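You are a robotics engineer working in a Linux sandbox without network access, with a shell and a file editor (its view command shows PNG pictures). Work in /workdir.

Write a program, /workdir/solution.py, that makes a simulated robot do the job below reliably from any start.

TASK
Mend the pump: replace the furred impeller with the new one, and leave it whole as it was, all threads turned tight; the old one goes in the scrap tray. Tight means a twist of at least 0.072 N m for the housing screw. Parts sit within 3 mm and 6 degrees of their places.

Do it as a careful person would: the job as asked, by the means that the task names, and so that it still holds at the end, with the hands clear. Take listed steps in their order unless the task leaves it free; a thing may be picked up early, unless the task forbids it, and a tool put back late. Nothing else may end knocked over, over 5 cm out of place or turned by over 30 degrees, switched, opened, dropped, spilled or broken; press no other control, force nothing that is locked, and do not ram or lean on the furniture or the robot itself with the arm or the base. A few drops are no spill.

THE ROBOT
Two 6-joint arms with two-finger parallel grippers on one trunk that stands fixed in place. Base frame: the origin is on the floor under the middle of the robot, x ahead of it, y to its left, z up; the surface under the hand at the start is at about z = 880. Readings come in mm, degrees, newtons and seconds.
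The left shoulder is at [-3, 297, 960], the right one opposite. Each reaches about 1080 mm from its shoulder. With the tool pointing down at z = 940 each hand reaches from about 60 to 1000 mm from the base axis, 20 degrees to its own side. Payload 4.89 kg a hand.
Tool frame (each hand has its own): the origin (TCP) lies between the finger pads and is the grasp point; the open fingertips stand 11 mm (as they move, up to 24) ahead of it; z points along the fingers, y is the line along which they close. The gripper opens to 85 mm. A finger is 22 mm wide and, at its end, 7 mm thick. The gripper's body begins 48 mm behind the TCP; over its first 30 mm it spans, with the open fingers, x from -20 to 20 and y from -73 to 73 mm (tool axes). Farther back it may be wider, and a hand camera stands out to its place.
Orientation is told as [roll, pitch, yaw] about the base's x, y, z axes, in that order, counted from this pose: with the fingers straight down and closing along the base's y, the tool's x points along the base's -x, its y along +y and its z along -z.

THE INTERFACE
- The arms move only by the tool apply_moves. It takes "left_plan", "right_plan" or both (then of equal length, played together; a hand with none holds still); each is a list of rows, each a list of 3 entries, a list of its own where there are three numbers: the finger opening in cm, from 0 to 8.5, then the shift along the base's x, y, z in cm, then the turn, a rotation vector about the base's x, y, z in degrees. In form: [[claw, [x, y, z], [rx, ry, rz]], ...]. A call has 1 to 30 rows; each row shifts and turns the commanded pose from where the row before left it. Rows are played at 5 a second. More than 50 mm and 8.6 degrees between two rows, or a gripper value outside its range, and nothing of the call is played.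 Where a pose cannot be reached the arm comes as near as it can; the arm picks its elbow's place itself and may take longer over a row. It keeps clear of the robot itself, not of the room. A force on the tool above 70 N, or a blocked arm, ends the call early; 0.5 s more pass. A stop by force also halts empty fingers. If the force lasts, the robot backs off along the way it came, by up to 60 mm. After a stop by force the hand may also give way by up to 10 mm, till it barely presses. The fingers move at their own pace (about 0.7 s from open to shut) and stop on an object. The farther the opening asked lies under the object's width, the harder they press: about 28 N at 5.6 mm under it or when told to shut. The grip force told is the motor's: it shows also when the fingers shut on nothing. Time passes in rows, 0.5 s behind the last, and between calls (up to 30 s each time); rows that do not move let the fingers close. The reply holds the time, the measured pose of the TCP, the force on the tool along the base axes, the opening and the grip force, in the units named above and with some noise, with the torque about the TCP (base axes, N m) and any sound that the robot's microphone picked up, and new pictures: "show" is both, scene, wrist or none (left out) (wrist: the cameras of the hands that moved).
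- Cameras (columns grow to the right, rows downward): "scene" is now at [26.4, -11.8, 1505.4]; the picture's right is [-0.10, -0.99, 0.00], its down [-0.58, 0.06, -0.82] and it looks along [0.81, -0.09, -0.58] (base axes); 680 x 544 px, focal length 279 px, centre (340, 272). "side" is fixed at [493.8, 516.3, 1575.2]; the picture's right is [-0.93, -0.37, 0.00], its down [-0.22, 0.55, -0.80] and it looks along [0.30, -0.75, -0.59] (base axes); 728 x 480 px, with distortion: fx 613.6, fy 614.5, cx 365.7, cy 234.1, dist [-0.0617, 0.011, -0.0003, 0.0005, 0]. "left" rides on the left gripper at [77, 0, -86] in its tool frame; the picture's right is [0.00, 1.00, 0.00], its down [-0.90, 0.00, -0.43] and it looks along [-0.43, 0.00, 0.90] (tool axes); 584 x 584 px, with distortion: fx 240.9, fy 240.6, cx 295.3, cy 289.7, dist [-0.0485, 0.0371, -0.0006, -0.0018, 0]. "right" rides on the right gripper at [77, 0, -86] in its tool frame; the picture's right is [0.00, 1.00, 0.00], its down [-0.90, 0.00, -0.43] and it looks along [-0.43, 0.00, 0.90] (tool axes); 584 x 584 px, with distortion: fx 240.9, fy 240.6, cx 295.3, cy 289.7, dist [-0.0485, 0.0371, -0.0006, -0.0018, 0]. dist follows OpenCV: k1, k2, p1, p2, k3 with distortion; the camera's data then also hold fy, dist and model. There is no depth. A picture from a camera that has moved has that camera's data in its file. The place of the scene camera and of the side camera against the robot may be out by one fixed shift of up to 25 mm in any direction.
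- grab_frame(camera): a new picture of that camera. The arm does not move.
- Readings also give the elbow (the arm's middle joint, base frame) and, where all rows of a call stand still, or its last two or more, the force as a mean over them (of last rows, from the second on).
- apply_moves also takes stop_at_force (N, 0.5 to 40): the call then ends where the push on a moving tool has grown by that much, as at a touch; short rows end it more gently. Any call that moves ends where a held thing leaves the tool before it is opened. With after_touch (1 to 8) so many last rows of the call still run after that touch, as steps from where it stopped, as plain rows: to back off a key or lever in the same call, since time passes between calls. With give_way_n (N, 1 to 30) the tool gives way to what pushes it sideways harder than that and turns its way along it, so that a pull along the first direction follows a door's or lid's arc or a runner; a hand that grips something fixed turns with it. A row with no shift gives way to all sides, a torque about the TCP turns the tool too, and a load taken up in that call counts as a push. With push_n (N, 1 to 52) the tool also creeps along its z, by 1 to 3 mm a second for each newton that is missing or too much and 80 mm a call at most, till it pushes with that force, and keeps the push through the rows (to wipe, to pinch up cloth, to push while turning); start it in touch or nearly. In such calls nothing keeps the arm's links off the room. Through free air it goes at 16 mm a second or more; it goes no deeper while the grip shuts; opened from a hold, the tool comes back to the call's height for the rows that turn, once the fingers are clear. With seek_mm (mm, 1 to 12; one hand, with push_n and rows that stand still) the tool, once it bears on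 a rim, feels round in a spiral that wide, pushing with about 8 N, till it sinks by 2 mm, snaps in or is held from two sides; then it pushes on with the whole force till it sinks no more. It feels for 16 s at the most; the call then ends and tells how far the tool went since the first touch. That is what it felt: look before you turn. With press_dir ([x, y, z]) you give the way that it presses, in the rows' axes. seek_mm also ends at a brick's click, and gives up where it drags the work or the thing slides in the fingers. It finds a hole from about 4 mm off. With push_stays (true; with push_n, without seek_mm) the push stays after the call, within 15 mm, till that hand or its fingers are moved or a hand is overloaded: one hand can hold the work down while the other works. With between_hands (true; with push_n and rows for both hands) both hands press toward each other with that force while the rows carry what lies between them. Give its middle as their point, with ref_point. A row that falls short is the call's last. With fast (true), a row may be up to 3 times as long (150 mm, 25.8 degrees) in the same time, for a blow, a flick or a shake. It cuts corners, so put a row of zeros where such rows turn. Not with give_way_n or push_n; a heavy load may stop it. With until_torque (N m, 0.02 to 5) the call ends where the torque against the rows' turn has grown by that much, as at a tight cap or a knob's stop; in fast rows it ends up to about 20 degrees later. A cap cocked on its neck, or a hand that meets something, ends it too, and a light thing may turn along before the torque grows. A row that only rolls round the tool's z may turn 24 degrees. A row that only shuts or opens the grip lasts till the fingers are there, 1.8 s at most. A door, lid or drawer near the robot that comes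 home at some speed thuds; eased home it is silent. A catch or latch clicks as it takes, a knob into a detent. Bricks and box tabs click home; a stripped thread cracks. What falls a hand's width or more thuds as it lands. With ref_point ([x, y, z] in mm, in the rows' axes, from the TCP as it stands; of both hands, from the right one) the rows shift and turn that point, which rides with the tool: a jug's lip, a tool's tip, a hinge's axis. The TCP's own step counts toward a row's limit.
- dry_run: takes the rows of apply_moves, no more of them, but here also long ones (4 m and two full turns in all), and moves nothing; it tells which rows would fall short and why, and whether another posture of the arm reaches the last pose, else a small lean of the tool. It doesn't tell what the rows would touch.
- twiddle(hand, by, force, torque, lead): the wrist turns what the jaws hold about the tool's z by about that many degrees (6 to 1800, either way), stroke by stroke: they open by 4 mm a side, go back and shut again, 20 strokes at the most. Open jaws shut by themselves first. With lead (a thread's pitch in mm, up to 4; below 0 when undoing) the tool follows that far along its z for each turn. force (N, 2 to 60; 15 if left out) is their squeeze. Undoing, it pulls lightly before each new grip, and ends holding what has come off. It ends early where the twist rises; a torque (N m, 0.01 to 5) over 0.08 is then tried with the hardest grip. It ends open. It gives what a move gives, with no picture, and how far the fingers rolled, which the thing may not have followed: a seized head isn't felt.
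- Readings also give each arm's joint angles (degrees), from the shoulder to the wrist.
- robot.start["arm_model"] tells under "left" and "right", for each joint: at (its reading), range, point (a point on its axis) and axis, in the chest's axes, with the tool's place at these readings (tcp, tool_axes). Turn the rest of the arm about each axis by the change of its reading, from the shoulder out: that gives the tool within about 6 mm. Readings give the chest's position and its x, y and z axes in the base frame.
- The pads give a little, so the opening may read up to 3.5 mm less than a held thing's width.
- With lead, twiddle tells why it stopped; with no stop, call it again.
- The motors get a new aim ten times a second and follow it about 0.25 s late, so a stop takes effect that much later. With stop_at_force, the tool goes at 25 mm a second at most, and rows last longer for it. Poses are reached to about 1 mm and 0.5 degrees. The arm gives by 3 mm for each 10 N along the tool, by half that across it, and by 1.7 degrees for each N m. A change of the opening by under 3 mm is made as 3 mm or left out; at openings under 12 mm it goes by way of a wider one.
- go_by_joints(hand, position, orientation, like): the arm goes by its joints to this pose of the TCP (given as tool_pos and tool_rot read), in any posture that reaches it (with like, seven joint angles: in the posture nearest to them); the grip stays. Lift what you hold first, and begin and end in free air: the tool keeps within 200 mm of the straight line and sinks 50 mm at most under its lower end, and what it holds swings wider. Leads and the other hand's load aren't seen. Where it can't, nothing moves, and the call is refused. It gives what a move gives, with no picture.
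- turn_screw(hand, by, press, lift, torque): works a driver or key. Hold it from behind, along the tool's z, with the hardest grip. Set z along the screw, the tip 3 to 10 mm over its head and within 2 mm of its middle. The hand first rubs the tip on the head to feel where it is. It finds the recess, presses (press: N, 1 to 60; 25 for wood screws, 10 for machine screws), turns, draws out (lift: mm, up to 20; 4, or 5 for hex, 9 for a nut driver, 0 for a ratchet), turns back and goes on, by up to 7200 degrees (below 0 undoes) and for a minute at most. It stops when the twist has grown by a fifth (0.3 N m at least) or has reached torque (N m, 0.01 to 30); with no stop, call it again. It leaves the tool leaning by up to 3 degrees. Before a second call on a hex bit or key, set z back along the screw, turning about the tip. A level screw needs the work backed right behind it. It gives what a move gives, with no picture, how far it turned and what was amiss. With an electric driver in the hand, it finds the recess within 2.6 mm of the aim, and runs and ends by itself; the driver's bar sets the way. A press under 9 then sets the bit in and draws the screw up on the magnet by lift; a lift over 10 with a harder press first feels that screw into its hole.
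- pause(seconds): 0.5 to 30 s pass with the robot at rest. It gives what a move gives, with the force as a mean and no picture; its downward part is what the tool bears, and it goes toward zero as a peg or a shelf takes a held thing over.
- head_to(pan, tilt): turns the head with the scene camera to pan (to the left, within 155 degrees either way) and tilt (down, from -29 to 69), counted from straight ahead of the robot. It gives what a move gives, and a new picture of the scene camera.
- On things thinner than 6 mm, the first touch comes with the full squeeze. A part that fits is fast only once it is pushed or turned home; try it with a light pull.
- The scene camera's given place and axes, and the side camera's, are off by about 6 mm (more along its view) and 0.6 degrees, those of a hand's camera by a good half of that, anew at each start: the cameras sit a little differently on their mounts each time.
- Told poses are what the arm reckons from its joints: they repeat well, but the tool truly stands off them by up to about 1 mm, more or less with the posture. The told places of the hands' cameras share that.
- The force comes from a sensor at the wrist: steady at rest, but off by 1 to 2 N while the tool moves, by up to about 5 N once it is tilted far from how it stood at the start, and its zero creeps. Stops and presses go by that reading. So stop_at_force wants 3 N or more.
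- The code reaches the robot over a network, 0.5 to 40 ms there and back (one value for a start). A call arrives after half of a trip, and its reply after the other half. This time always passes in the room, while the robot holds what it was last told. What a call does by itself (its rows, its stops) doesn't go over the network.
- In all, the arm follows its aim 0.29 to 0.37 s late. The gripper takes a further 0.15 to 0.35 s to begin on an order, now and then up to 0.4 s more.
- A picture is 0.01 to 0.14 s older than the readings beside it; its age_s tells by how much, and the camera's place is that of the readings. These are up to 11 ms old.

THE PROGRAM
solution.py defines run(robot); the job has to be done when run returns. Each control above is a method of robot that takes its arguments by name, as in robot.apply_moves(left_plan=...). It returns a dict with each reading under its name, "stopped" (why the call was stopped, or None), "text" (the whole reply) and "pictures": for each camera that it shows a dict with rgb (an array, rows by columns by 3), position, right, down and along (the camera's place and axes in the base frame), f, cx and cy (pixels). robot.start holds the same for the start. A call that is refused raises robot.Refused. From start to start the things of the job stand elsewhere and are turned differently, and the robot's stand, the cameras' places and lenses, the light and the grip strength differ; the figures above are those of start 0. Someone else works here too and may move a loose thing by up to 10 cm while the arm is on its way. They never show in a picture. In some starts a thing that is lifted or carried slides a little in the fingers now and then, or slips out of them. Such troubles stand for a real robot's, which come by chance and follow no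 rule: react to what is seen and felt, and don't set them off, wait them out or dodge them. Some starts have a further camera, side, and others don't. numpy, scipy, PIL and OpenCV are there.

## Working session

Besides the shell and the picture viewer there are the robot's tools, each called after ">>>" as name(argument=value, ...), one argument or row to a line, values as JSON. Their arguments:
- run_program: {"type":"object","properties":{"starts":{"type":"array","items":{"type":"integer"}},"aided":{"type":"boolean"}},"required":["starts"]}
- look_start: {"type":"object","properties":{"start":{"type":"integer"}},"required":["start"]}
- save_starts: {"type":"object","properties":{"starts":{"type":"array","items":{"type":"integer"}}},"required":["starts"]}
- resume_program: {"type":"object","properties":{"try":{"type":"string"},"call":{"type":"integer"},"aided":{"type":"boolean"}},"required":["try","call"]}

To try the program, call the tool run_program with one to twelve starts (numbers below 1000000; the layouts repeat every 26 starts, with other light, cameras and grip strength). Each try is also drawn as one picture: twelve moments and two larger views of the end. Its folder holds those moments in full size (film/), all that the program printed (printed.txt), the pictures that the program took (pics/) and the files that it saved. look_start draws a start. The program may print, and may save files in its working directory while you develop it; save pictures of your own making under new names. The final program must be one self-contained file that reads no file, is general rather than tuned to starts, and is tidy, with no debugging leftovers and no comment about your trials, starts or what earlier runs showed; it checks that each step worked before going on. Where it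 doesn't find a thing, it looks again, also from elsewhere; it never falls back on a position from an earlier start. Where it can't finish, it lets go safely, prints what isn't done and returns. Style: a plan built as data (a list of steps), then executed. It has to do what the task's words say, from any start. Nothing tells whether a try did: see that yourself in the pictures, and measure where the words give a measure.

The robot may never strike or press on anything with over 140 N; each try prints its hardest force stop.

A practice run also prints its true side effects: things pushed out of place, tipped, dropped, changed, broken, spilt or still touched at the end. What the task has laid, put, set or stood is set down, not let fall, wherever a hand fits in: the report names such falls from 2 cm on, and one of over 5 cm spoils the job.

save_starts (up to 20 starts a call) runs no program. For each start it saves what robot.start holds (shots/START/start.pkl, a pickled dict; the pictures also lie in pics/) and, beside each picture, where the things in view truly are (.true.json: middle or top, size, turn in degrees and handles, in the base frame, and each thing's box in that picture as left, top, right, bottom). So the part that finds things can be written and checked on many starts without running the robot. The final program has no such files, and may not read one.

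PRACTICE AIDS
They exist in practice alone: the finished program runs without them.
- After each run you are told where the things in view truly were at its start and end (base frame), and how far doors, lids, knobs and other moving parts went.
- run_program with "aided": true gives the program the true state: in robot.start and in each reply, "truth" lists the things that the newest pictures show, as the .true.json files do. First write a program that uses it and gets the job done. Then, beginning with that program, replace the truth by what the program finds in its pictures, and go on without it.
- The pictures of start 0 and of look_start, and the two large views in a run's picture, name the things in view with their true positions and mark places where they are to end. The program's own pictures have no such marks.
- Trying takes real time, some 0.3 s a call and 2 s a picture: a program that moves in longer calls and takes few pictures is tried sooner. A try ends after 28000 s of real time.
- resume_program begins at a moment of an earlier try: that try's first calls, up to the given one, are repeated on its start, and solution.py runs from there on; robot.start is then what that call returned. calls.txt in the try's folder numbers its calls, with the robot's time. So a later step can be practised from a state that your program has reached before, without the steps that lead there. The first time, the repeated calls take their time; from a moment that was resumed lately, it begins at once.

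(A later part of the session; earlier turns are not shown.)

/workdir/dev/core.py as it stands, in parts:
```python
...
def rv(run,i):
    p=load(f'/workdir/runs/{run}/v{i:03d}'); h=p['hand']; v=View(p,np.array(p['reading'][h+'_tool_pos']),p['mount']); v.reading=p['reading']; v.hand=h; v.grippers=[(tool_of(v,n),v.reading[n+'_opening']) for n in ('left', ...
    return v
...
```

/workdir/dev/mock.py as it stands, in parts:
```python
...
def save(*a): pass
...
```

```bash
cd /workdir && cat src/70_job.py src/80_run.py dev/dbg.py dev/mk.sh
```

```text
# ---------------------------------------------------------------------------
# The parts, and the job as a whole
# ---------------------------------------------------------------------------

ATTEMPTS = 5
OVER_PINS, ROUND_RING = 13.5, 3.5  # heights of the housing over its seat


class StillScrewed(Trouble):
    """The housing does not come off."""


class Job(Screwing):
    def can_work(self, tool, part, obstacles, margin):
        """Whether the hand fits in at that pose, and the arm reaches it and can lift the part free."""
        return fits_in(tool, part.width, part.claw, obstacles, margin) \
            and self.main.arm.reaches(tool, tool.shifted(Z * (part.depth + 8)))

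    def setting(self, part, held, goal, margins=MARGINS):
        """The goal, turned by the part's fold so that the hand can set it there as it holds it; or None."""
        obstacles, bearing = self.obstacles(part), self.main.arm.bearing(goal.p)
        goals = [goal.nudged(vec(0, 0, 0, 0, 0, angle)) for angle in np.arange(0, 360, part.fold)]
        offsets = [abs(self.main.yaw_of(each @ held.inverse()) - bearing) for each in goals]
        for margin, (offset, each) in product(margins, sorted(zip(offsets, goals), key=lambda pair: pair[0])):
            if offset < 130 and self.can_work(each @ held.inverse(), part, obstacles, margin):
                return each
        return None

    def choose_grip(self, part, goal):
        """The part's pose in the tool's frame for a grip that works both where it stands and at the goal."""
        obstacles, bearing = self.obstacles(part), self.main.arm.bearing(part.pose.p)
        options = sorted(product(range(0, 31, 5), range(-120, 121, 20)), key=lambda both: both[0] + abs(both[1]) / 8)
        for margin, (lean, yaw) in product(MARGINS, options):
            axes = swing(Z, part.pose.R[:, 2]) @ leaning(bearing + yaw, lean)
            tool = backed(Pose(part.pose(Z * (part.tips + 11 * math.sin(math.radians(lean)))), axes), FINGERTIPS)
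            held = tool.inverse() @ part.pose
            if self.can_work(tool, part, obstacles, margin) and self.setting(part, held, goal, [margin]):
                log('grip for', part.name, lean, yaw, margin)  #D
                return held
        raise Trouble(f"the hand cannot get at the {part.name}")

    def take(self, part, goal):
        """Grip a part and lift it free."""
        hand = self.main
        if hand.load is part:
            return
        far = self.locate(part, hand)
        held = self.choose_grip(part, goal)
        over = hand.arm.drawn_in((part.pose @ held.inverse()).shifted(part.pose.R[:, 2] * 40))
        self.confirm(part, [far, hand.look(*self.way_over(hand, over), claw=part.claw)])
        tr(self.readings, part.name)  #D
        down = -part.pose.R[:, 2] * (part.height - part.tips + 6)
        hand.settle((part.pose @ held.inverse()).shifted(-down), pace=15)
        goal_height = hand.aim.p[2] + down[2]
        if hand.feel(down, 6) and hand.pose.p[2] > goal_height + 4:
            raise Trouble(f"the fingers met something on their way to the {part.name}")
        hand.grip(part.width)
        hand.take_up(part, part.pose)
        start = hand.aim
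        if all(hand.feel(start.p + Z * (part.depth + 8) - hand.aim.p, force, 3.0) for force in (4.5, 6.0)):
            hand.move(start, pace=SLOW)
            hand.release(part.claw)
            raise (StillScrewed if part is self.housing else Trouble)(f"the {part.name} does not come free")

    def is_raised(self, part):
        return part.pose.p[2] > self.board.p[2] + 10

    def ease_on(self, seat):
        """Lower the housing over the motor's pins and ring in short steps; where it catches, try a little aside."""
        hand = self.main
        if hand.feel(Z * (seat.p[2] + OVER_PINS - hand.aim.p[2]), 4, 2.5):
            raise Trouble("the housing does not go over the strainer")
        hand.settle(seat.shifted(Z * OVER_PINS), pace=SLOW)
        free = hand.force[2]
        f0, t0 = hand.force, hand.read('wrist_torque')  #D
        for k in range(20):
            goal = seat.p + turn(Z * 137.5 * k) @ X * 0.4 * math.sqrt(k)
            hand.nudge((goal - hand.pose.p) * FLAT)
            for _ in range(20):
                hand.nudge((goal - hand.pose.p) * FLAT / 2 - 0.7 * Z)
                log('      ease', k, hand.pose.p - seat.p, hand.force - f0, hand.read('wrist_torque') - t0)  #D
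                if hand.force[2] - free > 1.6:
                    break
                if hand.pose.p[2] < seat.p[2] + ROUND_RING:
                    return
            hand.nudge(1.5 * Z)
        raise Trouble("the housing does not go down on its seat")

    def hover(self, goal):
        """Carry the held part over its goal, and see how it now sits in the fingers; gives the picture."""
        hand, part = self.main, self.main.load
        goal = self.setting(part, hand.held, goal)
        if not goal:
            raise Trouble(f"the {part.name} cannot be set down as it is held")
        view = hand.look(*self.way_over(hand, (goal @ hand.held.inverse()).shifted(Z * (part.depth + 8))), pace=20)
        hand.follow_load(view)
        tr(self.readings, part.name); log('      reckoned', (hand.pose @ hand.held).p)  #D
        return view

    def put(self, goal, seat=False):
        """Lower the hovering part till it stands, and let go. On a seat it is felt in if need be."""
        hand, part = self.main, self.main.load
        goal = goal.nudged(vec(0, 0, 0, 0, 0, part.fold * round(((hand.pose @ hand.held).yaw - goal.yaw) / part.fold)))

        def left_to_go():
            return (hand.pose @ hand.held).p[2] - goal.p[2]

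        down = goal @ hand.held.inverse()
        hand.settle(down.shifted(Z * (part.depth + 5)), pace=SLOW)
        on_pins = seat and part is self.housing
        if on_pins:
            self.ease_on(down)
        met = hand.feel(-Z * (left_to_go() + 7), 4, 2.5)
        st(hand, 'put'); log('      left', (hand.pose @ hand.held).p - goal.p)  #D
        for _ in range(2):
            if seat and not on_pins and left_to_go() > 2.5:
                hand.play([STILL] * 2, push_n=9, seek_mm=4, press_dir=[0, 0, -1])
                hand.aim = hand.pose
                hand.move(Pose((hand.pose @ hand.held).p, goal.R) @ hand.held.inverse(), pace=SLOW)
                st(hand, 'seek'); extra(self.readings); log('      left', (hand.pose @ hand.held).p - goal.p)  #D
        if not met or seat and left_to_go() > 8:
            raise Trouble(f"the {part.name} does not go down to its place")
        part.pose = hand.pose @ hand.held if seat else goal
        hand.release(part.claw)
        hand.move(hand.aim.shifted(Z * (part.height - part.tips + 10)), pace=SLOW)

    def set_aside(self, part):
        self.stow_driver()
        if self.main.load is part or self.is_raised(part):
            place = self.free_place(part)
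            self.take(part, place)
            self.hover(place)
            self.put(place)
        self.locate(part, self.main)
        if self.is_raised(part):
            raise Trouble(f"the {part.name} does not stand on the table")

    def tray_floor(self):
        return self.tray.pose.shifted(Z * TRAY_FLOOR)

    def scrap_old(self):
        self.stow_driver()
        self.locate(self.tray, self.main)
        self.take(self.old, self.tray_floor())
        pose, share = self.tray.fit([self.hover(self.tray_floor())], self.tray.pose, LEVEL)
        if share < 0.7 * SEEN or norm(pose.p - self.tray.pose.p) > 8:
            raise Trouble("the scrap tray is no longer where it was seen")
        self.put(self.tray_floor())
        self.check_scrap()

    def check_scrap(self):
        view = self.locate(self.old, self.main)
        self.tray.pose, share = self.tray.fit([view], self.tray.pose, LEVEL)
        if share < 0.7 * SEEN:
            self.locate(self.tray, self.main)
        x, y, z = np.abs(self.tray.pose.inverse()(self.old.pose.p))
        if x > TRAY_HALF[0] - 20 or y > TRAY_HALF[1] - 20 or z > 12:
            raise Trouble("the furred impeller does not lie in the scrap tray")

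    def inspect(self, plate):
        """Two pictures of the pump. Where the motor's face shows, its pose is taken from them."""
        hand = self.main
        views = [self.look_at(hand, self.pump(Z * 20), 160, yaw) for yaw in (-55, 55)]
        if plate:
            pump, share = fit_pose(views, plate, self.pump, vec(3, 3, 0, 0, 0, 2))
            log('plate', pump.p, pump.yaw, share); tr(self.readings, 'motor')  #D
            if share < 0.7 * SEEN:
                raise Trouble("the motor's face is not to be made out")
            self.pump = pump
        return views

    def mount(self, part):
        """Set a part on the motor and check that it sits."""
        self.stow_driver()
        if part is self.new and self.main.load is not part and norm(part.pose.p - self.pump.p) > 40:
            self.inspect(bare_plate_shape)
        self.take(part, self.pump)
        self.hover(self.pump)
        self.put(self.pump, seat=True)
        views = self.inspect(None if part is self.housing else plate_shape)
        pose, share = part.fit(views, part.pose, vec(3, 3, 3, 3, 3, 3))
        off = self.pump.inverse() @ pose
        log('SEAT', part.name, off.p, off.yaw, off.tilt, share); tr(self.readings, part.name)  #D
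        if share < 0.8 * SEEN or norm(off.p[:2]) > 2.5 or off.p[2] > 2.8 or off.tilt > 3 or abs(wrap(off.yaw, part.fold)) > 5:
            raise Trouble(f"the {part.name} does not sit right")
        part.pose = pose
        if part is self.housing:
            self.pump = upright((*pose.p[:2], self.pump.p[2]), pose.yaw)

    def clear_hands(self):
        self.park(self.left)
        self.park(self.right)

    def recover(self):
        """Bring both hands into free air, with what they safely hold."""
        self.grip_in_doubt = True
        for hand in (self.left, self.right):
            hand.aim = hand.pose
            if isinstance(hand.load, Part):
                rise = min(hand.load.depth + 8, self.clear_height(hand) - hand.aim.p[2])
                hand.move(hand.arm.drawn_in(hand.aim.shifted(Z * max(rise, 0))), pace=5)
            elif not hand.load and hand.claw < OPEN:
                if hand.opening > 3:
                    hand.release(min(OPEN, max(hand.claw, hand.opening + 20)))
                hand.move(hand.arm.drawn_in(backed(hand.aim, 75)), pace=SLOW)
                hand.release(OPEN)

    def set_down(self):
        """Stand the held part on the table, to be gripped anew or to be left there."""
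        if isinstance(self.main.load, Part):
            hand, part = self.main, self.main.load
            place = self.free_place(part)
            place = self.setting(part, hand.held, place) or place
            hand.move(*self.way_over(hand, (place @ hand.held.inverse()).shifted(Z * (part.depth + 8))), pace=20)
            self.put(place)

    def give_up(self):
        """Let go of everything safely."""
        attempt(self.robot, self.set_down)
        if self.holder and not self.other(self.holder).load:
            attempt(self.robot, self.return_driver)
        attempt(self.robot, self.clear_hands)

    def undoing(self):
        return [
            ("undo the first screw", lambda: self.undo(self.helper.side)),
            ("undo the second screw", lambda: self.undo(self.main.side)),
        ]

    def plan(self):
        return [
            ("find the pump", self.find_board),
            ("calibrate the helper's camera", lambda: self.calibrate(self.helper)),
            ("calibrate the main hand's camera", lambda: self.calibrate(self.main)),
            ("note the places", self.note_places),
            *self.undoing(),
            ("take off the housing", lambda: self.set_aside(self.housing)),
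            ("take off the strainer", lambda: self.set_aside(self.strainer)),
            ("put the furred impeller in the scrap tray", self.scrap_old),
            ("fit the new impeller", lambda: self.mount(self.new)),
            ("fit the strainer", lambda: self.mount(self.strainer)),
            ("fit the housing", lambda: self.mount(self.housing)),
            ("tighten the first screw", lambda: self.tighten(self.helper.side)),
            ("tighten the second screw", lambda: self.tighten(self.main.side)),
            ("put the screwdriver back", self.return_driver),
            ("clear the hands", self.clear_hands),
        ]


def attempt(robot, action):
    """Run an action; gives what went wrong, or None."""
    try:
        action()
    except (Trouble, robot.Refused) as trouble:
        return trouble
    return None


def execute(robot, job, index=0):
    plan = job.plan()[index:]
    failures = Counter()
    while plan:
        name, action = plan[0]
        log('STEP', name, 't', job.readings['t']); dump(job, f'step{len(job.plan()) - len(plan)}')  #D
        trouble = attempt(robot, action)
        if not trouble:
            plan, job.headroom = plan[1:], HEADROOM
            continue
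        print(f"Trying to {name}: {trouble}.")
        log('TROUBLE', trouble, 't', job.readings['t']); tr(robot.grab_frame(camera='scene'), '')  #D
        failures[name] += 1
        job.headroom += 60 * isinstance(trouble, Bumped)
        attempt(robot, job.recover)
        if failures[name] >= ATTEMPTS:
            job.give_up()
            print("Not done: " + "; ".join(name for name, _ in plan) + ".")
            return
        if failures[name] >= 2 or isinstance(trouble, Slid):
            attempt(robot, job.set_down)
        if isinstance(trouble, StillScrewed):
            plan = job.undoing() + plan
    print("Done: the pump has its new impeller and both screws are tight.")


def run(robot):
    execute(robot, Job(robot))
import builtins, pickle
np.set_printoptions(suppress=True, linewidth=200)
_log = open('log.txt', 'w')
def log(*a):
    builtins.print(*[np.round(x, 2) if isinstance(x, (np.ndarray, float)) else x for x in a], file=_log, flush=True)
def st(h, tag=''):
    l = h.readings; n = h.name
    log(tag, 't', l['t'], n, l[n + '_tool_pos'], l[n + '_tool_rot'], 'F', l[n + '_wrist_force'], 'T', l[n + '_wrist_torque'], 'op', l[n + '_opening'], l[n + '_grip_force'], 'J', l[n + '_joint angles'][3], l[n + '_joint angles'][6], l.get('stopped') or '')
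_n = [0]
def save(h, tag=None):
    _n[0] += 1
    d = dict(h.readings['pictures'][h.name]); d['reading'] = {k: v for k, v in h.readings.items() if k not in ('pictures', 'arm_model', 'text')}
    d['hand'] = h.name; d['mount'] = h.mount.copy()
    log('  pic', _n[0], h.name)
    pickle.dump(d, open(f'{tag or "v%03d" % _n[0]}.pkl', 'wb'))
def tr(o, *names):
    for t in o.get('truth') or []:
        if any(n in t['name'] for n in names): log('    T', t['name'], t.get('centre'), t.get('yaw'), t.get('tilt'), t.get('foot_top_z'))
def truth(o, name): return [x for x in o['truth'] if x['name'] == name]
def extra(o):
    keys = ('left_', 'right_', 'chest', 'head', 't:')
    log('    X', ' | '.join(l for l in o['text'].split('\n') if not l.startswith(keys)))
def dump(job, tag='state'):
    things = {id(v): k for k, v in job.__dict__.items() if isinstance(v, Thing)}
    def enc(v):
        if isinstance(v, Hand): return ('attr', v.name)
        if isinstance(v, Thing): return ('attr', things[id(v)])
        if isinstance(v, Pose): return ('pose', v.p.tolist(), v.R.tolist())
        if isinstance(v, np.ndarray): return ('arr', v.tolist())
        if isinstance(v, dict): return ('dict', {k: enc(x) for k, x in v.items()})
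        if isinstance(v, list): return ('list', [enc(x) for x in v])
        if isinstance(v, np.floating): return ('raw', float(v))
        return ('raw', v)
    d = {k: enc(v) for k, v in job.__dict__.items() if k not in ('robot', 'readings', 'left', 'right', 'overview') and not isinstance(v, Thing)}
    d['_things'] = {k: enc(getattr(job, k).pose) for k in things.values()}
    d['_hands'] = {h.name: {k: enc(v) for k, v in h.__dict__.items() if k not in ('robot', 'readings', 'arm', 'name')} for h in (job.left, job.right)}
    d['_start'] = {k: job.readings[k] for k in ('arm_model', 'chest position', 'chest axes')}
    d['_t'] = job.readings['t']
    open(tag + '.txt', 'w').write(repr(d))
def restore(robot, d):
    class R: pass
    r = R(); r.start = dict(d['_start']); r.start.update({k: v for k, v in robot.pause(seconds=0.5).items() if k not in d['_start']})
    job = Job(r); job.robot = job.left.robot = job.right.robot = robot
    def dec(v):
        if v[0] == 'attr': return getattr(job, v[1])
        if v[0] == 'pose': return Pose(v[1], np.array(v[2]))
        if v[0] == 'arr': return np.array(v[1])
        if v[0] == 'dict': return {k: dec(x) for k, x in v[1].items()}
        if v[0] == 'list': return [dec(x) for x in v[1]]
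        return v[1]
    for k, v in d.items():
        if k[0] != '_': setattr(job, k, dec(v))
    for k, v in d['_things'].items(): getattr(job, k).pose = dec(v)
    for n, attrs in d['_hands'].items():
        for k, v in attrs.items(): setattr(getattr(job, n), k, dec(v))
    return job
#!/bin/bash
# builds an experiment: library + debug helpers + stdin
cd /workdir; cat src/[1-8]*.py dev/dbg.py - > solution.py; python3 -c "import ast;ast.parse(open('solution.py').read())"; date
```

```bash
cd /workdir && cat dev/core.py dev/ed.py dev/brief.py && ls runs | tail -15 && grep -n "pic\|STEP" runs/040_start200/log.txt | head -30 && cat shots/0/pics/*scene.true.json | head -c 3000
```

```text
import glob, pickle, os
from PIL import Image, ImageDraw
for _f in sorted(glob.glob('/workdir/src/*.py')): exec(compile(open(_f).read(), _f, 'exec'))
from cam import zoom, mont
def load(p): return pickle.load(open(p if p.endswith('.pkl') else p+'.pkl','rb'))
def overlay(view, items, k=3, box=None, reach=1.5):
    """items: (shape, pose)"""
    allp=[]; data=[]
    for shape,pose in items:
        seen=view.pose.inverse()@pose; s=view.past_grippers(shape,pose)(seen.inverse().p)
        px,n=in_picture(view,seen,s); g,_,f=find_edges(view,seen,s,reach); data.append((px,g,f)); allp.append(px[view.inside(px)])
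    if box is None:
        a=np.vstack(allp); lo=np.maximum(a.min(0)-12,0).astype(int); hi=np.minimum(a.max(0)+12,view.rgb.shape[1::-1]).astype(int); box=(*lo,*hi)
    if k>20: k=max(1,int(k/max(box[2]-box[0],box[3]-box[1])))
    im=np.array(zoom(view.rgb,box,k,0))
    for px,g,f in data:
        for a,b,c in zip(px,g,f):
            q=np.int32((a-box[:2]+.5)*k*16)
            cv2.circle(im,tuple(q),20,(0,255,0) if c and norm(a-b)<.8 else (255,0,255),-1,cv2.LINE_AA,4)
    return im
def hv(path,h,mount=np.zeros(6)):
    p=load(path); return View(p,np.array(p['reading'][h+'_tool_pos']),mount)
def sv(s,h,mount=np.zeros(6)):
    d=load(f'/workdir/shots/{s}/start'); return View(d['pictures'][h],np.array(d[h+'_tool_pos']) if h in('left','right') else None,mount)
def rv(run,i):
    p=load(f'/workdir/runs/{run}/v{i:03d}'); h=p['hand']; v=View(p,np.array(p['reading'][h+'_tool_pos']),p['mount']); v.reading=p['reading']; v.hand=h; v.grippers=[(tool_of(v,n),v.reading[n+'_opening']) for n in ('left','right')]
    return v
def tool_of(v,h):
    r=v.reading; return Pose(r[h+'_tool_pos'],Rotation.from_euler('xyz',r[h+'_tool_rot'],degrees=True).as_matrix()@DOWN)
np.set_printoptions(suppress=True,linewidth=200)
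def log(*a): print(*[np.round(x, 2) if isinstance(x, (np.ndarray, float)) else x for x in a])
def sub(path, pairs):
    path='/workdir/src/'+path
    s=open(path).read()
    for a,b in pairs:
        assert s.count(a)==1, (path, s.count(a), a)
        s=s.replace(a,b)
    open(path,'w').write(s)
def between(path, a, b, new):
    path='/workdir/src/'+path
    s=open(path).read(); i=s.index(a); j=s.index(b,i) if b else len(s)
    open(path,'w').write(s[:i]+new+s[j:])
import sys,re
# usage: brief.py RUN [t0 t1]
run=sys.argv[1]; t0,t1=(map(float,sys.argv[2:4]) if len(sys.argv)>2 else (0,1e9))
t=0; row=''; pic=''
def nums(s): return [[float(x) for x in a.split()] for a in re.findall(r'\[([^]]*)\]',s)]
for l in open(f'/workdir/runs/{run}/log.txt'):
    l=re.sub(r'\s+',' ',l.strip()).replace('[ ','[').replace(' ]',']')
    m=re.search(r'(?:^stroke| t|STOP \w+) (\d+\.\d+)',l)
    if m: t=float(m.group(1))
    if l.startswith('pic'): pic=l.split()[1]; continue
    if not t0<=t<=t1: continue
    if l.startswith('stroke'):
        a,f=nums(l); row=f'{t:.0f} ({a[0]:.1f} {a[1]:.1f}) h{a[2]:.1f} F{f[2]:.0f} q{l.split()[-2]}'
    elif l.startswith('in hand screwdriver'):
        w=l.split(); row+=f' |p{pic} j{float(w[4]):.1f} pad{float(w[-2]):.1f} s{w[-1]}'
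    elif l.startswith('pump'): a=nums(l)[-1]; print('  ',row,f'tip {a[0]:.1f} {a[1]:.1f}'); row=''
    elif l.startswith(('held','SEAT','in hand','plate','taken','reckoned','T housing screw')): print(row,f'p{pic}',l[:110]); row=''
    elif l.startswith('twist'): print(row,'twist',l.split()[1],end=';'); row=''
    elif l.startswith('straightened'): print('straightened',t,nums(l)[2])
    elif l.startswith(('TROUBLE','contact','STEP','heights','roll','left','grip for')): print(row,l[:130]); row=''
    elif l.startswith('STOP') and ('force on the tool' not in l or 'N' in l[-1]) and 'torque' not in l: print(l[:130])
    elif l.startswith('grip t'): print('grip',*l.split()[2:4],l[l.index('op '):][:12])
039_start143
039_start144
039_start145
040_start200
040_start201
040_start202
040_start203
040_start204
040_start205
040_start206
040_start207
040_start208
040_start209
040_start210
040_start211
1:STEP find the pump t 0.0
3:STEP calibrate the helper's camera t 2.9
4:  pic 1 right
5:  pic 2 right
6:  pic 3 right
8:STEP calibrate the main hand's camera t 17.1
9:  pic 4 left
10:  pic 5 left
11:  pic 6 left
13:STEP note the places t 30.2
56:STEP undo the first screw t 30.2
57:  pic 7 right
59:  pic 8 right
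62:  pic 9 right
63:  pic 10 left
69:  pic 11 left
72:  pic 12 left
78:  pic 13 left
82:  pic 14 left
86:  pic 15 left
90:  pic 16 left
94:  pic 17 left
98:  pic 18 left
102:  pic 19 left
106:  pic 20 left
110:STEP undo the second screw t 197.7
111:  pic 21 left
114:  pic 22 left
120:  pic 23 left
124:  pic 24 left
{"time_s": 0.0, "things": [{"name": "new impeller", "centre": [710.0, -297.0, 901.0], "size": [50.0, 50.0, 27.0], "yaw": 110.0, "tilt": 19, "foot_top_z": [878.0, 924.0], "box": [397, 290, 413, 304]}, {"name": "pump housing", "centre": [786.0, -120.0, 998.0], "size": [112.0, 118.0, 84.0], "yaw": -90.0, "tilt": 0, "foot_top_z": [956.0, 1040.0], "box": [330, 245, 368, 280]}, {"name": "housing screw", "centre": [795.0, -72.0, 957.0], "size": [9.0, 9.0, 16.0], "yaw": -90.0, "tilt": 0, "foot_top_z": [949.0, 965.0]}, {"name": "housing screw", "centre": [795.0, -168.0, 957.0], "size": [9.0, 9.0, 16.0], "yaw": -90.0, "tilt": 0, "foot_top_z": [949.0, 965.0]}, {"name": "drainpump scrap", "top": [825.0, 3.0, 894.0], "size": [114.0, 89.0], "yaw": -179.0}, {"name": "cross screwdriver", "centre": [855.0, -295.0, 905.0], "size": [204.0, 34.0, 31.0], "yaw": -90.0, "tilt": 0, "foot_top_z": [890.0, 921.0], "handles": [[855.0, -239.0, 905.0]], "box": [366, 265, 420, 274]}, {"name": "washed stamp", "centre": [950.0, -460.0, 915.0], "size": [56.0, 32.0, 70.0], "yaw": -90.0, "tilt": 0, "foot_top_z": [880.0, 950.0], "box": [419, 241, 435, 260]}]}
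```

```bash
cd /workdir && cat dev/mock.py dev/mockall.sh
```

```text
"""Kinematic stand-in for the robot: checks logic and reach only."""
import sys, os, json, glob, pickle, builtins
os.makedirs('/tmp/mock', exist_ok=True); os.chdir('/tmp/mock')
for _f in sorted(glob.glob('/workdir/src/*.py')) + ['/workdir/dev/dbg.py']: exec(compile(open(_f).read(), _f, 'exec'))
def save(*a): pass
cv2.imwrite = lambda *a: None
def solid(profile): return np.vstack([circle(z * Z, np.interp(z, *np.array(profile).T), count=36)[:, :3] for z in np.r_[np.arange(0, profile[-1][0], 5), np.array(profile)[:, 0]]])
HULL = dict(housing=np.vstack([solid(HOUSING), rectangle(50, 56, 5)[:, :3]] + [circle((x, 0, 35), 14, axes=(Y, Z), count=16)[:, :3] for x in (-68, -55, -42)]), strainer=solid(STRAINER), old=solid(IMPELLER), new=solid(IMPELLER),
            tray=rectangle(*TRAY_HALF, TRAY_TOP)[:, :3], driver=solid(DRIVER), motor=np.vstack([rectangle(50, 56, z)[:, :3] for z in (0, -15, -30)]),
            card=np.vstack([line((158 + z * .35, -140, z), (158 + z * .35, 300, z), X, gap=15)[:, :3] for z in range(0, 260, 15)]))
class Refused(Exception): pass
class Mock:
    Refused = Refused
    def __init__(self, s, events=()):
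        d = pickle.load(open(f'/workdir/shots/{s}/start.pkl', 'rb')); self.start = d; self.t = 0; self.calls = 0; self.pics = 0
        T = {}
        for f in glob.glob(f'/workdir/shots/{s}/pics/*.true.json'):
            for t in json.load(open(f))['things']: T[t['name']] = t
        h = T['pump housing']['centre']; self.board = upright((h[0] + 9, h[1], 890))
        self.pump = self.board.shifted(Z * 66)
        c = T.get('cross screwdriver', dict(centre=self.board((60, -175, 15)), yaw=-90)); yaw = c['yaw']
        drv = Pose((0, 0, 0), turn(Z * (yaw + 90)) @ turn(X * 93.2)); drv.p = vec(*c['centre'][:2], 907) - drv.R[:, 2] * vec(102, 102, 0)
        n = T.get('new impeller', dict(centre=self.board((-30, -140, 13)), tilt=0, foot_top_z=[890]))
        new = Pose((*n['centre'][:2], n['foot_top_z'][0]))
        if n['tilt'] > 5: R = turn(Y * -n['tilt']); new = Pose(vec(*n['centre']) - R @ Z * 13.5, R)
        tr_ = T.get('drainpump scrap') or T.get('scrap tray')
        tray = upright((*(tr_.get('top') or tr_['centre'])[:2], 890), tr_['yaw']) if tr_ else self.board @ upright((10, 180, 0), 90)
        self.th = dict(housing=self.pump, strainer=self.pump, old=self.pump, new=new, tray=tray, driver=drv)
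        self.screw = [6.8, 6.8]; self.over = [0, 0]
        chest = Pose(d['chest position'], np.array(d['chest axes'], float).T)
        self.arm = {n: Arm(d['arm_model'][n], chest) for n in ('left', 'right')}
        self.cmd = {n: gripper(d, n)[0] for n in self.arm}; self.op = {n: 85. for n in self.arm}
        self.q = {n: self.arm[n].at for n in self.arm}; self.hold = {n: None for n in self.arm}
        self.events = list(events); self.F = 0; self.Tq = 0; self.push = 0
    def reply(self, stopped=None, show=()):
        self.calls += 1
        r = dict(t=round(self.t, 1), stopped=stopped, text='', pictures={})
        for n, c in self.cmd.items():
            c = c.shifted(Z * self.push) if self.hold[n] else c
            r[n + '_tool_pos'] = list(np.round(c.p, 1)); r[n + '_tool_rot'] = list(Rotation.from_matrix(c.R @ DOWN.T).as_euler('xyz', degrees=True))
            r[n + '_opening'] = self.op[n]; r[n + '_wrist_force'] = [0, 0, self.push * 3]; r[n + '_wrist_torque'] = list(-c.R[:, 2] * self.Tq); r[n + '_grip_force'] = 0
            r[n + '_joint angles'] = list(np.round(self.q[n], 1))
            if n in show:
                self.pics += 1
                cam = c @ CAMERA
                r['pictures'][n] = dict(rgb=np.full((584, 584, 3), 120, np.uint8), position=cam.p, right=cam.R[:, 0], down=cam.R[:, 1], along=cam.R[:, 2], f=240, cx=292, cy=292)
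        return r
    def head_to(self, pan, tilt):
        r = self.reply(); r['pictures']['scene'] = self.start['pictures']['scene']; return r
    def grab_frame(self, camera): return self.reply()
    def pause(self, seconds): self.t += seconds; return self.reply()
    def support(self, name, p):
        if name == 'driver': return 907
        if norm((p - self.pump.p)[:2]) < 30: return 956
        if norm((p - self.th['tray'].p)[:2]) < 30: return 894
        return 890 if p[0] > self.board.p[0] - 75 else 880
    def clearance(self, n, tool):
        held = [h[0] for h in self.hold.values() if h]
        def warn(what):
            if (what, n) != self.last or self.t > self.last_t + 3: builtins.print('   CLOSE', n, what, round(self.t), np.round(tool.p - self.pump.p))
            self.last, self.last_t = (what, n), self.t
        pts = {k: self.th[k](HULL[k]) for k in self.th if k not in held}
        pts['motor'] = self.pump(HULL['motor']); pts['card'] = self.board(HULL['card'])
        for k, p in pts.items():
            local = tool.inverse()(p); local = local[(np.abs(local[:, :2]).max(axis=1) > 20) | (local[:, 2] < -30)] if k != 'motor' else local
            if k in ('old', 'strainer', 'new') and norm(self.th[k].p - self.th['housing'].p) < 20: continue
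            if k == 'driver' and abs(tool.inverse()(self.th[k](Z * 60))[1]) < 4: continue
            if not fits_in(Pose(), self.op[n], self.op[n], local, 2.0): warn(k)
        if self.hold[n] and self.hold[n][0] == 'driver':
            d = tool @ self.hold[n][1]
            for k, p in pts.items():
                q = d.inverse()(p); r = np.interp(q[:, 2], *np.array(DRIVER).T, -99, -99)
                if (np.hypot(q[:, 0], q[:, 1]) < r + 4.5).any() and not (k in ('housing', 'motor') and min(norm((self.pump.inverse()(d(TIP)) - s)[:2]) for s in SCREWS) < 4): warn('driver-' + k)
        o = 'left' if n == 'right' else 'right'
        mine = tool(np.vstack([rectangle(37, 57, z, gap=12)[:, :3] for z in range(-50, -250, -20)] + [CAMERA.p + 26 * v for v in np.vstack([np.eye(3), -np.eye(3)])]))
        if not fits_in(self.cmd[o], self.op[o], self.op[o], mine, 3.0): warn('other hand')
    last, last_t = None, 0
    def apply_moves(self, left_plan=None, right_plan=None, show=None, stop_at_force=None, until_torque=None, ref_point=None, push_n=None, seek_mm=None, press_dir=None):
        n, plan = ('left', left_plan) if left_plan else ('right', right_plan); assert 1 <= len(plan) <= 30
        json.dumps([plan, ref_point]); stopped = None
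        ref = self.cmd[n].R.T @ np.array(ref_point) if ref_point else np.zeros(3)
        c = self.cmd[n]
        for claw, sh, by in plan:
            sh = np.array(sh) * 10; new = c.turned(turn(by), c(ref)).shifted(sh); roll = np.array(by) @ c.R[:, 2]
            pure = norm(np.array(by) - roll * c.R[:, 2]) < 0.3 and norm(sh) < .01
            if norm(new.p - c.p) > 50 or norm(by) > (24 if pure else 8.6): raise AssertionError(('row too long', sh, by))
            c = new
        for claw, sh, by in plan:
            sh = np.array(sh) * 10; c = self.cmd[n]; new = c.turned(turn(by), c(ref)).shifted(sh)
            self.t += max(0.2, norm(sh) / 25 if stop_at_force else 0)
            q = self.arm[n].solve(new)
            if q is None: builtins.print('   UNREACHABLE', n, np.round(new.p), round(self.t)); stopped = 'fell short'; break
            if abs(q[6]) > 172 or abs(q[6] - self.q[n][6]) > 60: builtins.print('   WRIST', n, q[6], self.q[n][6], round(self.t))
            if q[3] < 9: builtins.print('   ELBOW', n, q[3], round(self.t))
            self.q[n] = q; self.cmd[n] = new; self.push = 0
            if not self.hold[n] and stop_at_force:
                b = new.inverse()(self.th['driver'].p)
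                if norm(b[:2]) < 5 and b[2] < -49.3: self.cmd[n] = new = backed(new, -49.3 - b[2]); stopped = 'palm'
            for t in (0.5, 1.0): self.clearance(n, Pose(c.p + t * (new.p - c.p), turn(np.array(by) * t) @ c.R))
            if self.hold[n]:
                name, rel = self.hold[n]; pose = new @ rel
                if name == 'driver' and abs(pose.R[2, 2]) > .9:
                    for k, s in enumerate(SCREWS):
                        tip = self.pump.inverse()(pose(TIP)) - s
                        if norm(tip[:2]) < 2 and tip[2] < self.screw[k] + 1:
                            self.push = max(0, self.screw[k] - tip[2]); roll = np.array(by) @ new.R[:, 2]
                            v = self.screw[k] - roll / 280 * .6
                            if v < 6.8: self.over[k] += roll
                            self.Tq = self.over[k] * .0065; self.screw[k] = min(12.0, max(6.8, v))
                            if stop_at_force or until_torque and self.Tq > until_torque: stopped = 'touch'
                    if not self.push: self.Tq = 0
                elif pose.p[2] < self.support(name, pose.p) - .01 and sh[2] < 0:
                    self.cmd[n] = new = new.shifted(Z * (self.support(name, pose.p) - pose.p[2])); stopped = 'touch'
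                if name == 'housing' and sh[2] > 0 and min(self.screw) < 11.8 and pose.p[2] < 965: stopped = 'stuck'; self.cmd[n] = new = c
                self.th[name] = new @ rel
                if claw > 1: self.hold[n] = None
                if self.events and self.events[0][0] == name and self.th[name].p[2] > self.events[0][1]:
                    self.events.pop(0); self.hold[n] = None; p = self.th[name]; builtins.print('   (slips)', name)
                    self.th[name] = upright((*p.p[:2], self.support(name, p.p)), p.yaw) if name != 'driver' else Pose((650, p.p[1] + 50, 897), turn(Z * 20) @ turn(X * 93.2))
            elif claw == 0:
                for name, w, z in (('housing', 32, (60, 90)), ('strainer', 16, (35, 52)), ('old', 16, (14, 29)), ('new', 16, (14, 29)), ('driver', 30, (10, 100))):
                    pts = self.th[name].inverse()(new(np.outer(np.arange(0, 22, 2), Z)))
                    if ((np.hypot(*pts.T[:2]) < 5) & (pts[:, 2] > z[0]) & (pts[:, 2] < z[1])).any():
                        self.hold[n] = (name, new.inverse() @ self.th[name]); self.op[n] = w; break
            if not self.hold[n]: self.op[n] = claw * 10
            if stopped: break
        self.t += .5
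        return self.reply(stopped, (n,) if show else ())
KEY = {'housing': 'housing', 'strainer': 'strainer', 'furred impeller': 'old', 'new impeller': 'new', 'scrap tray': 'tray', 'screwdriver': 'driver'}
def fit_pose(views, shape, guess, spread=LEVEL, reaches=()):
    for v in views: v.past_grippers(shape, guess)((v.pose.inverse() @ guess).inverse().p)
    true = {board_shape: M.board, housing_shape: M.th['housing'], driver_shape: M.th['driver'], plate_shape: M.pump, bare_plate_shape: M.pump}[shape]
    return true, .8
def scan(view, shape, *a): return [M.board]
def fit(terms, spread, reaches=()):
    for v, shape, seen in terms: shape(seen(np.zeros(len(spread))).inverse().p)
    return np.zeros(len(spread)), [.8] * len(terms)
def tfit(self, views, guess, spread):
    p = M.th[KEY[self.name]]
    return (p, .8) if norm(p.p - guess.p) < 8 and views[-1].inside(views[-1].pixels(p.p)) else (guess, .1)
def tdetect(self, view, place, span):
    p = M.th[KEY[self.name]]
    return (p, .8) if np.abs(p.p - place)[:2].max() < span and view.inside(view.pixels(p.p)) else (Pose(place), .1)
Thing.fit, Thing.detect, Driver.detect = tfit, tdetect, tdetect
if __name__ == '__main__':
    events = eval(sys.argv[2]) if len(sys.argv) > 2 else ()
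    for s in eval(sys.argv[1]):
        M = Mock(s, events); builtins.print('start', s); run(M)
        builtins.print('   t', round(M.t), 'calls', M.calls, 'pics', M.pics, M.screw, {k: np.round(v.p).tolist() for k, v in M.th.items()})
#!/bin/bash
cd /workdir; (python3 dev/mock.py "range(0,13)" "${1:-()}" > /tmp/m1.txt 2>&1 & python3 dev/mock.py "range(13,26)" "${1:-()}" > /tmp/m2.txt 2>&1; wait); cat /tmp/m1.txt /tmp/m2.txt | awk '{k=$1; if(k==p && (k=="ELBOW"||k=="WRIST")) c++; else {if(c) print "      (+"c")"; c=0; print}; p=k}' | grep -v ^Done | cut -c1-${2:-100}
```

```bash
cd /workdir && grep -n "calib \|^board" runs/040_start2*/log.txt | cut -c1-330 | head -40; cat > dev/t50.py <<'E'
import sys; sys.path.insert(0,'/workdir/dev')
from core import *
ims=[]
for run,i in (('040_start200',7),('040_start200',8),('040_start201',7),('040_start203',7),('040_start204',7),('040_start205',7)):
    v=rv(run,i); ims.append(Image.fromarray(v.rgb))
W=Image.new('RGB',(584*3,584*2))
for k,im in enumerate(ims): W.paste(im,(584*(k%3),584*(k//3)))
W.save('/tmp/a.png')
E
python3 dev/t50.py; cat dev/cam.py
```

```text
runs/040_start200/log.txt:2:board [817.13  19.98 889.74] -0.36 0.88
runs/040_start200/log.txt:7:calib right [-20.   8.   0.] [ 0.6  -3.98  2.22 -0.19 -0.16  0.58 -2.1   1.6  -1.65 -0.09  0.03 -0.06  0.15 -0.09  0.    0.    0.   -0.11] [0.88 0.86 0.96 0.75 0.91 1.   0.9  0.78 0.99]
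runs/040_start200/log.txt:12:calib left [ 4. -4.  0.] [ 2.81 -2.43  0.85  0.09 -0.12 -0.17 -4.41  3.19  1.21 -0.09 -0.    0.94  0.11  0.44  0.    0.    0.   -0.08] [0.92 0.82 0.91 0.77 0.95 0.97 0.88 0.83 0.97]
runs/040_start201/log.txt:2:board [805.4  -11.29 888.7 ] 0.4 0.95
runs/040_start201/log.txt:7:calib left [ -8. -16.   0.] [ 2.94 -0.8  -5.08  0.4   0.17 -0.07 -2.4   7.17 -1.42 -0.05  0.02  0.57  0.25 -0.59  0.    0.    0.    0.01] [0.89 0.89 0.93 0.73 0.92 0.91 0.9  0.88 0.95]
runs/040_start201/log.txt:12:calib right [ 4. -4.  0.] [ 1.31 -1.74  4.29  0.1  -0.08  0.32 -3.37  3.64  1.09 -0.02 -0.02 -0.37  0.06 -0.26  0.    0.    0.    0.17] [0.92 0.95 0.91 0.74 0.87 1.   0.9  0.85 0.99]
runs/040_start202/log.txt:2:board [814.95 -44.06 886.25] -0.39 0.88
runs/040_start202/log.txt:7:calib left [-20.  28.   0.] [-1.48  1.53 -0.09  0.09 -0.16  0.42 -0.11 -4.25 -0.65 -0.01 -0.   -0.05  0.08  0.04  0.    0.    0.    0.03] [0.86 0.88 0.92 0.76 0.95 0.99 0.85 0.88 0.96]
runs/040_start202/log.txt:12:calib right [-4. -4.  0.] [ 0.66  3.74  5.86 -0.06 -0.07 -0.2   4.34  3.59  0.1  -0.03 -0.04  0.99  0.12  0.05  0.    0.    0.    0.03] [0.88 0.94 0.86 0.74 0.88 1.   0.87 0.87 1.  ]
runs/040_start203/log.txt:2:board [803.15 -37.6  897.98] -0.13 0.93
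runs/040_start203/log.txt:7:calib left [-12.  16.   0.] [-0.09  0.45  1.36 -0.17  0.22  0.03  3.25  0.53 -1.12 -0.06  0.01 -0.49  0.16 -0.33  0.    0.    0.    0.07] [0.88 0.95 0.95 0.75 0.94 0.91 0.88 0.89 0.84]
runs/040_start203/log.txt:12:calib right [-4.  0.  0.] [-2.52  1.    3.19 -0.15  0.19 -0.27  4.14  0.88  0.84  0.03 -0.02 -0.36  0.29  0.08  0.    0.    0.   -0.01] [0.92 0.94 1.   0.76 0.87 1.   0.88 0.9  0.96]
runs/040_start204/log.txt:2:board [757.4   78.63 902.44] -0.49 0.95
runs/040_start204/log.txt:7:calib right [-12.   4.   0.] [ 2.16 -2.55  1.81  0.01 -0.24 -0.44 -0.8  -2.63 -1.34 -0.08 -0.01  0.16  0.19  0.28  0.    0.    0.    0.01] [0.89 0.87 0.96 0.72 0.86 1.   0.88 0.78 1.  ]
runs/040_start204/log.txt:12:calib left [0. 0. 0.] [ 3.07 -0.8   2.05  0.01 -0.49 -0.3   0.56 -1.65  0.9  -0.08 -0.05  0.89  0.08  0.31  0.    0.    0.   -0.03] [0.95 0.82 0.89 0.76 0.93 1.   0.85 0.84 0.96]
runs/040_start205/log.txt:2:board [790.41 -58.63 900.54] -0.12 0.95
runs/040_start205/log.txt:7:calib left [  4. -20.   0.] [ 0.3  -0.55 -8.52  0.04  0.02 -0.01  0.37  8.17 -0.7  -0.04 -0.   -0.43  0.05 -0.06  0.    0.    0.    0.01] [0.88 0.92 0.84 0.69 0.91 0.76 0.87 0.87 0.97]
runs/040_start205/log.txt:12:calib right [-4.  0.  0.] [-0.27  0.82  1.63 -0.33 -0.3   0.14  4.12 -0.02  0.21 -0.04 -0.03 -0.52  0.25  0.02  0.    0.    0.   -0.02] [0.94 0.94 0.92 0.78 0.87 1.   0.86 0.89 1.  ]
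runs/040_start206/log.txt:2:board [ 862.78 -110.21  896.58] -0.32 0.84
runs/040_start206/log.txt:7:calib left [-20. -12.   0.] [-2.15  2.3  -4.47  0.08  0.49 -0.09  2.81  2.38 -1.52 -0.02  0.07 -0.13 -0.45 -0.5   0.    0.    0.   -0.12] [0.77 0.88 0.97 0.72 0.67 0.93 0.75 0.71 1.  ]
runs/040_start206/log.txt:12:calib right [0. 0. 0.] [-3.03 -1.43  1.91 -0.04  0.18  0.03 -1.    0.52  0.53 -0.04 -0.01 -0.4   0.15  0.22  0.    0.    0.   -0.06] [0.88 0.93 0.93 0.72 0.9  1.   0.84 0.91 0.89]
runs/040_start207/log.txt:2:board [734.11  84.01 897.06] -0.17 0.94
runs/040_start207/log.txt:7:calib right [12. -8.  0.] [ 3.79  2.23 -3.95  0.15  0.13 -0.   -1.36  4.31 -0.19 -0.03 -0.   -0.39  0.38 -0.36  0.    0.    0.    0.  ] [0.89 0.94 0.97 0.71 0.89 0.97 0.87 0.8  1.  ]
runs/040_start207/log.txt:12:calib left [-8.  0.  0.] [-1.46  3.8   3.26 -0.28  0.1   0.06  7.56 -0.81 -0.45 -0.02  0.02 -0.36  0.41 -0.09  0.    0.    0.   -0.  ] [0.92 0.93 0.88 0.73 0.93 1.   0.86 0.82 0.96]
runs/040_start208/log.txt:2:board [ 807.85 -137.3   900.51] -0.36 0.86
runs/040_start208/log.txt:7:calib left [-12.  20.   0.] [ 0.87 -1.55  7.11 -0.    0.02 -0.   -0.29 -2.18 -0.87  0.05  0.01 -0.07 -0.02 -0.21  0.    0.    0.   -0.11] [0.76 0.86 0.99 0.52 0.76 0.85 0.68 0.71 0.81]
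runs/040_start208/log.txt:12:calib right [4. 4. 0.] [-0.16 -0.99 -5.77 -0.07 -0.14 -0.02 -4.01 -3.63  0.68  0.05 -0.04  0.71  0.08 -0.58  0.    0.    0.    0.03] [0.85 0.9  1.   0.68 0.88 1.   0.74 0.8  1.  ]
runs/040_start209/log.txt:2:board [808.81  19.89 905.87] -0.22 0.94
runs/040_start209/log.txt:7:calib right [-12.   8.   0.] [ 0.94  1.37  1.47  0.18  0.07 -0.22 -2.24  1.86 -0.72  0.    0.02  1.2   0.24 -0.1   0.    0.    0.    0.18] [0.84 0.83 1.   0.7  0.88 0.99 0.86 0.71 1.  ]
runs/040_start209/log.txt:12:calib left [-4.  0.  0.] [ 3.62  4.66 -0.19 -0.15 -0.21  0.22  4.69  0.31  0.   -0.02 -0.03 -0.73  0.21 -0.31  0.    0.    0.   -0.11] [0.88 0.82 0.91 0.72 0.95 0.97 0.79 0.76 0.96]
runs/040_start210/log.txt:2:board [789.89 -67.79 903.65] -0.46 0.84
runs/040_start210/log.txt:7:calib left [12.  0.  0.] [-0.62 -1.54 -3.13  0.05  0.13  0.33 -6.96 -2.95 10.54 -0.03 -0.02 -0.15  0.09 -0.    0.    0.    0.    0.02] [0.83 0.91 0.43 0.61 0.89 0.41 0.75 0.86 0.28]
runs/040_start210/log.txt:13:calib left [0. 0. 0.] [-1.17 -2.59 -1.17  0.06  0.23  0.06 -0.02  0.12 -2.2  -0.01  0.01 -0.21 -0.02  0.08  0.    0.    0.   -0.02] [0.82 0.94 0.38 0.62 0.89 0.34 0.81 0.89 0.34]
runs/040_start210/log.txt:19:calib left [ 4. -4.  0.] [-0.73 -4.03  1.86  0.06  0.16  0.3  -3.91  4.   -3.3  -0.01 -0.01 -0.75  0.    0.09  0.    0.    0.    0.01] [0.83 0.94 0.43 0.6  0.89 0.39 0.8  0.9  0.5 ]
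runs/040_start210/log.txt:25:calib left [ 4. -4.  0.] [-0.81 -1.82 -2.78  0.05  0.18  0.26 -3.89  4.03  5.15 -0.02  0.01 -0.46 -0.08  0.03  0.    0.    0.    0.05] [0.83 0.96 0.43 0.61 0.89 0.3  0.8  0.85 0.3 ]
runs/040_start210/log.txt:31:calib left [0. 0. 0.] [-0.51 -2.59 -1.32  0.02  0.08  0.37 -0.19 -0.23 -1.69 -0.02  0.   -0.62 -0.03  0.13  0.    0.    0.    0.04] [0.82 0.95 0.38 0.61 0.89 0.34 0.8  0.88 0.34]
runs/040_start211/log.txt:2:board [760.87  66.29 892.13] -0.17 0.92
runs/040_start211/log.txt:7:calib right [-16.   4.   0.] [ 2.6   1.77  2.1  -0.19  0.21  0.14  0.46  9.18 -0.45  0.   -0.05 -0.51  0.23 -0.4   0.    0.    0.    0.03] [0.85 0.93 1.   0.72 0.89 0.99 0.87 0.83 1.  ]
runs/040_start211/log.txt:12:calib left [-4.  4.  0.] [-1.41  0.96  0.47 -0.28 -0.23 -0.1   3.51 -3.61 -0.03 -0.02 -0.05 -0.38  0.24 -0.13  0.    0.    0.    0.04] [0.92 0.92 0.92 0.74 0.91 1.   0.86 0.78 0.97]
import numpy as np, cv2, pickle, os
from scipy.spatial.transform import Rotation as Rot
from PIL import Image, ImageDraw
R0=np.diag([-1.,1,-1])
def rpy(r,p,y): return Rot.from_euler('xyz',[r,p,y],degrees=True).as_matrix()@R0
def rotv(v): return Rot.from_rotvec(np.asarray(v,float),degrees=True).as_matrix()
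class View:
    def __init__(s,p,corr=None):
        if isinstance(p,str): p=pickle.load(open(p+'.pkl','rb'))
        s.p=p; s.rgb=p['rgb']; s.c0=np.array(p['position'],float)
        s.R0=Rot.from_matrix(np.array([p['right'],p['down'],p['along']]).T).as_matrix()
        s.K=np.array([[p['f'],0,p['cx']],[0,p.get('fy',p['f']),p['cy']],[0,0,1]]); s.d=np.array(p.get('dist',[0]*5),float)
        s.set(np.zeros(6) if corr is None else corr)
    def set(s,corr):
        s.c=s.c0+s.R0@corr[:3]; s.R=s.R0@rotv(corr[3:])
    def proj(s,X):
        q=(np.asarray(X,float)-s.c)@s.R; x=q[...,0]/q[...,2]; y=q[...,1]/q[...,2]
        k1,k2,p1,p2,k3=s.d; r=x*x+y*y; k=1+r*(k1+r*(k2+r*k3))
        return np.stack([s.K[0,0]*(x*k+2*p1*x*y+p2*(r+2*x*x))+s.K[0,2], s.K[1,1]*(y*k+p1*(r+2*y*y)+2*p2*x*y)+s.K[1,2]],-1)
    def ray(s,uv):
        uv=np.asarray(uv,float); n=cv2.undistortPointsIter(uv.reshape(-1,1,2),s.K,s.d,None,None,(3,30,1e-9)).reshape(uv.shape)
        return np.concatenate([n,np.ones(uv.shape[:-1]+(1,))],-1)@s.R.T
    def onz(s,uv,z):
        r=s.ray(uv); return s.c+r*((z-s.c[2])/r[...,2:3])
    def plane(s,o,u,v,nu,nv):
        a,b=np.meshgrid(np.arange(nu),np.arange(nv)); uv=s.proj(np.asarray(o)+a[...,None]*np.asarray(u)+b[...,None]*np.asarray(v)).astype(np.float32)
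        return cv2.remap(s.rgb,uv[...,0],uv[...,1],cv2.INTER_CUBIC)
def zoom(rgb,box,k,grid=10):
    im=Image.fromarray(rgb).crop(box); im=im.resize((im.size[0]*k,im.size[1]*k),Image.BICUBIC); d=ImageDraw.Draw(im)
    if grid:
        for x in range(-(-box[0]//grid)*grid,box[2],grid): X=(x-box[0]+.5)*k; d.line([X,0,X,8],fill='cyan'); d.text((X+2,8),str(x),fill='cyan')
        for y in range(-(-box[1]//grid)*grid,box[3],grid): Y=(y-box[1]+.5)*k; d.line([0,Y,8,Y],fill='cyan'); d.text((10,Y-5),str(y),fill='cyan')
    return im
def mont(ims,cols,out='/tmp/a.png'):
    ims=[Image.fromarray(i) if isinstance(i,np.ndarray) else i for i in ims]
    w=max(i.size[0] for i in ims);h=max(i.size[1] for i in ims); rows=(len(ims)+cols-1)//cols
    M=Image.new('RGB',(w*cols,h*rows))
    for i,im in enumerate(ims): M.paste(im,((i%cols)*w,(i//cols)*h))
    M.save(out)
```

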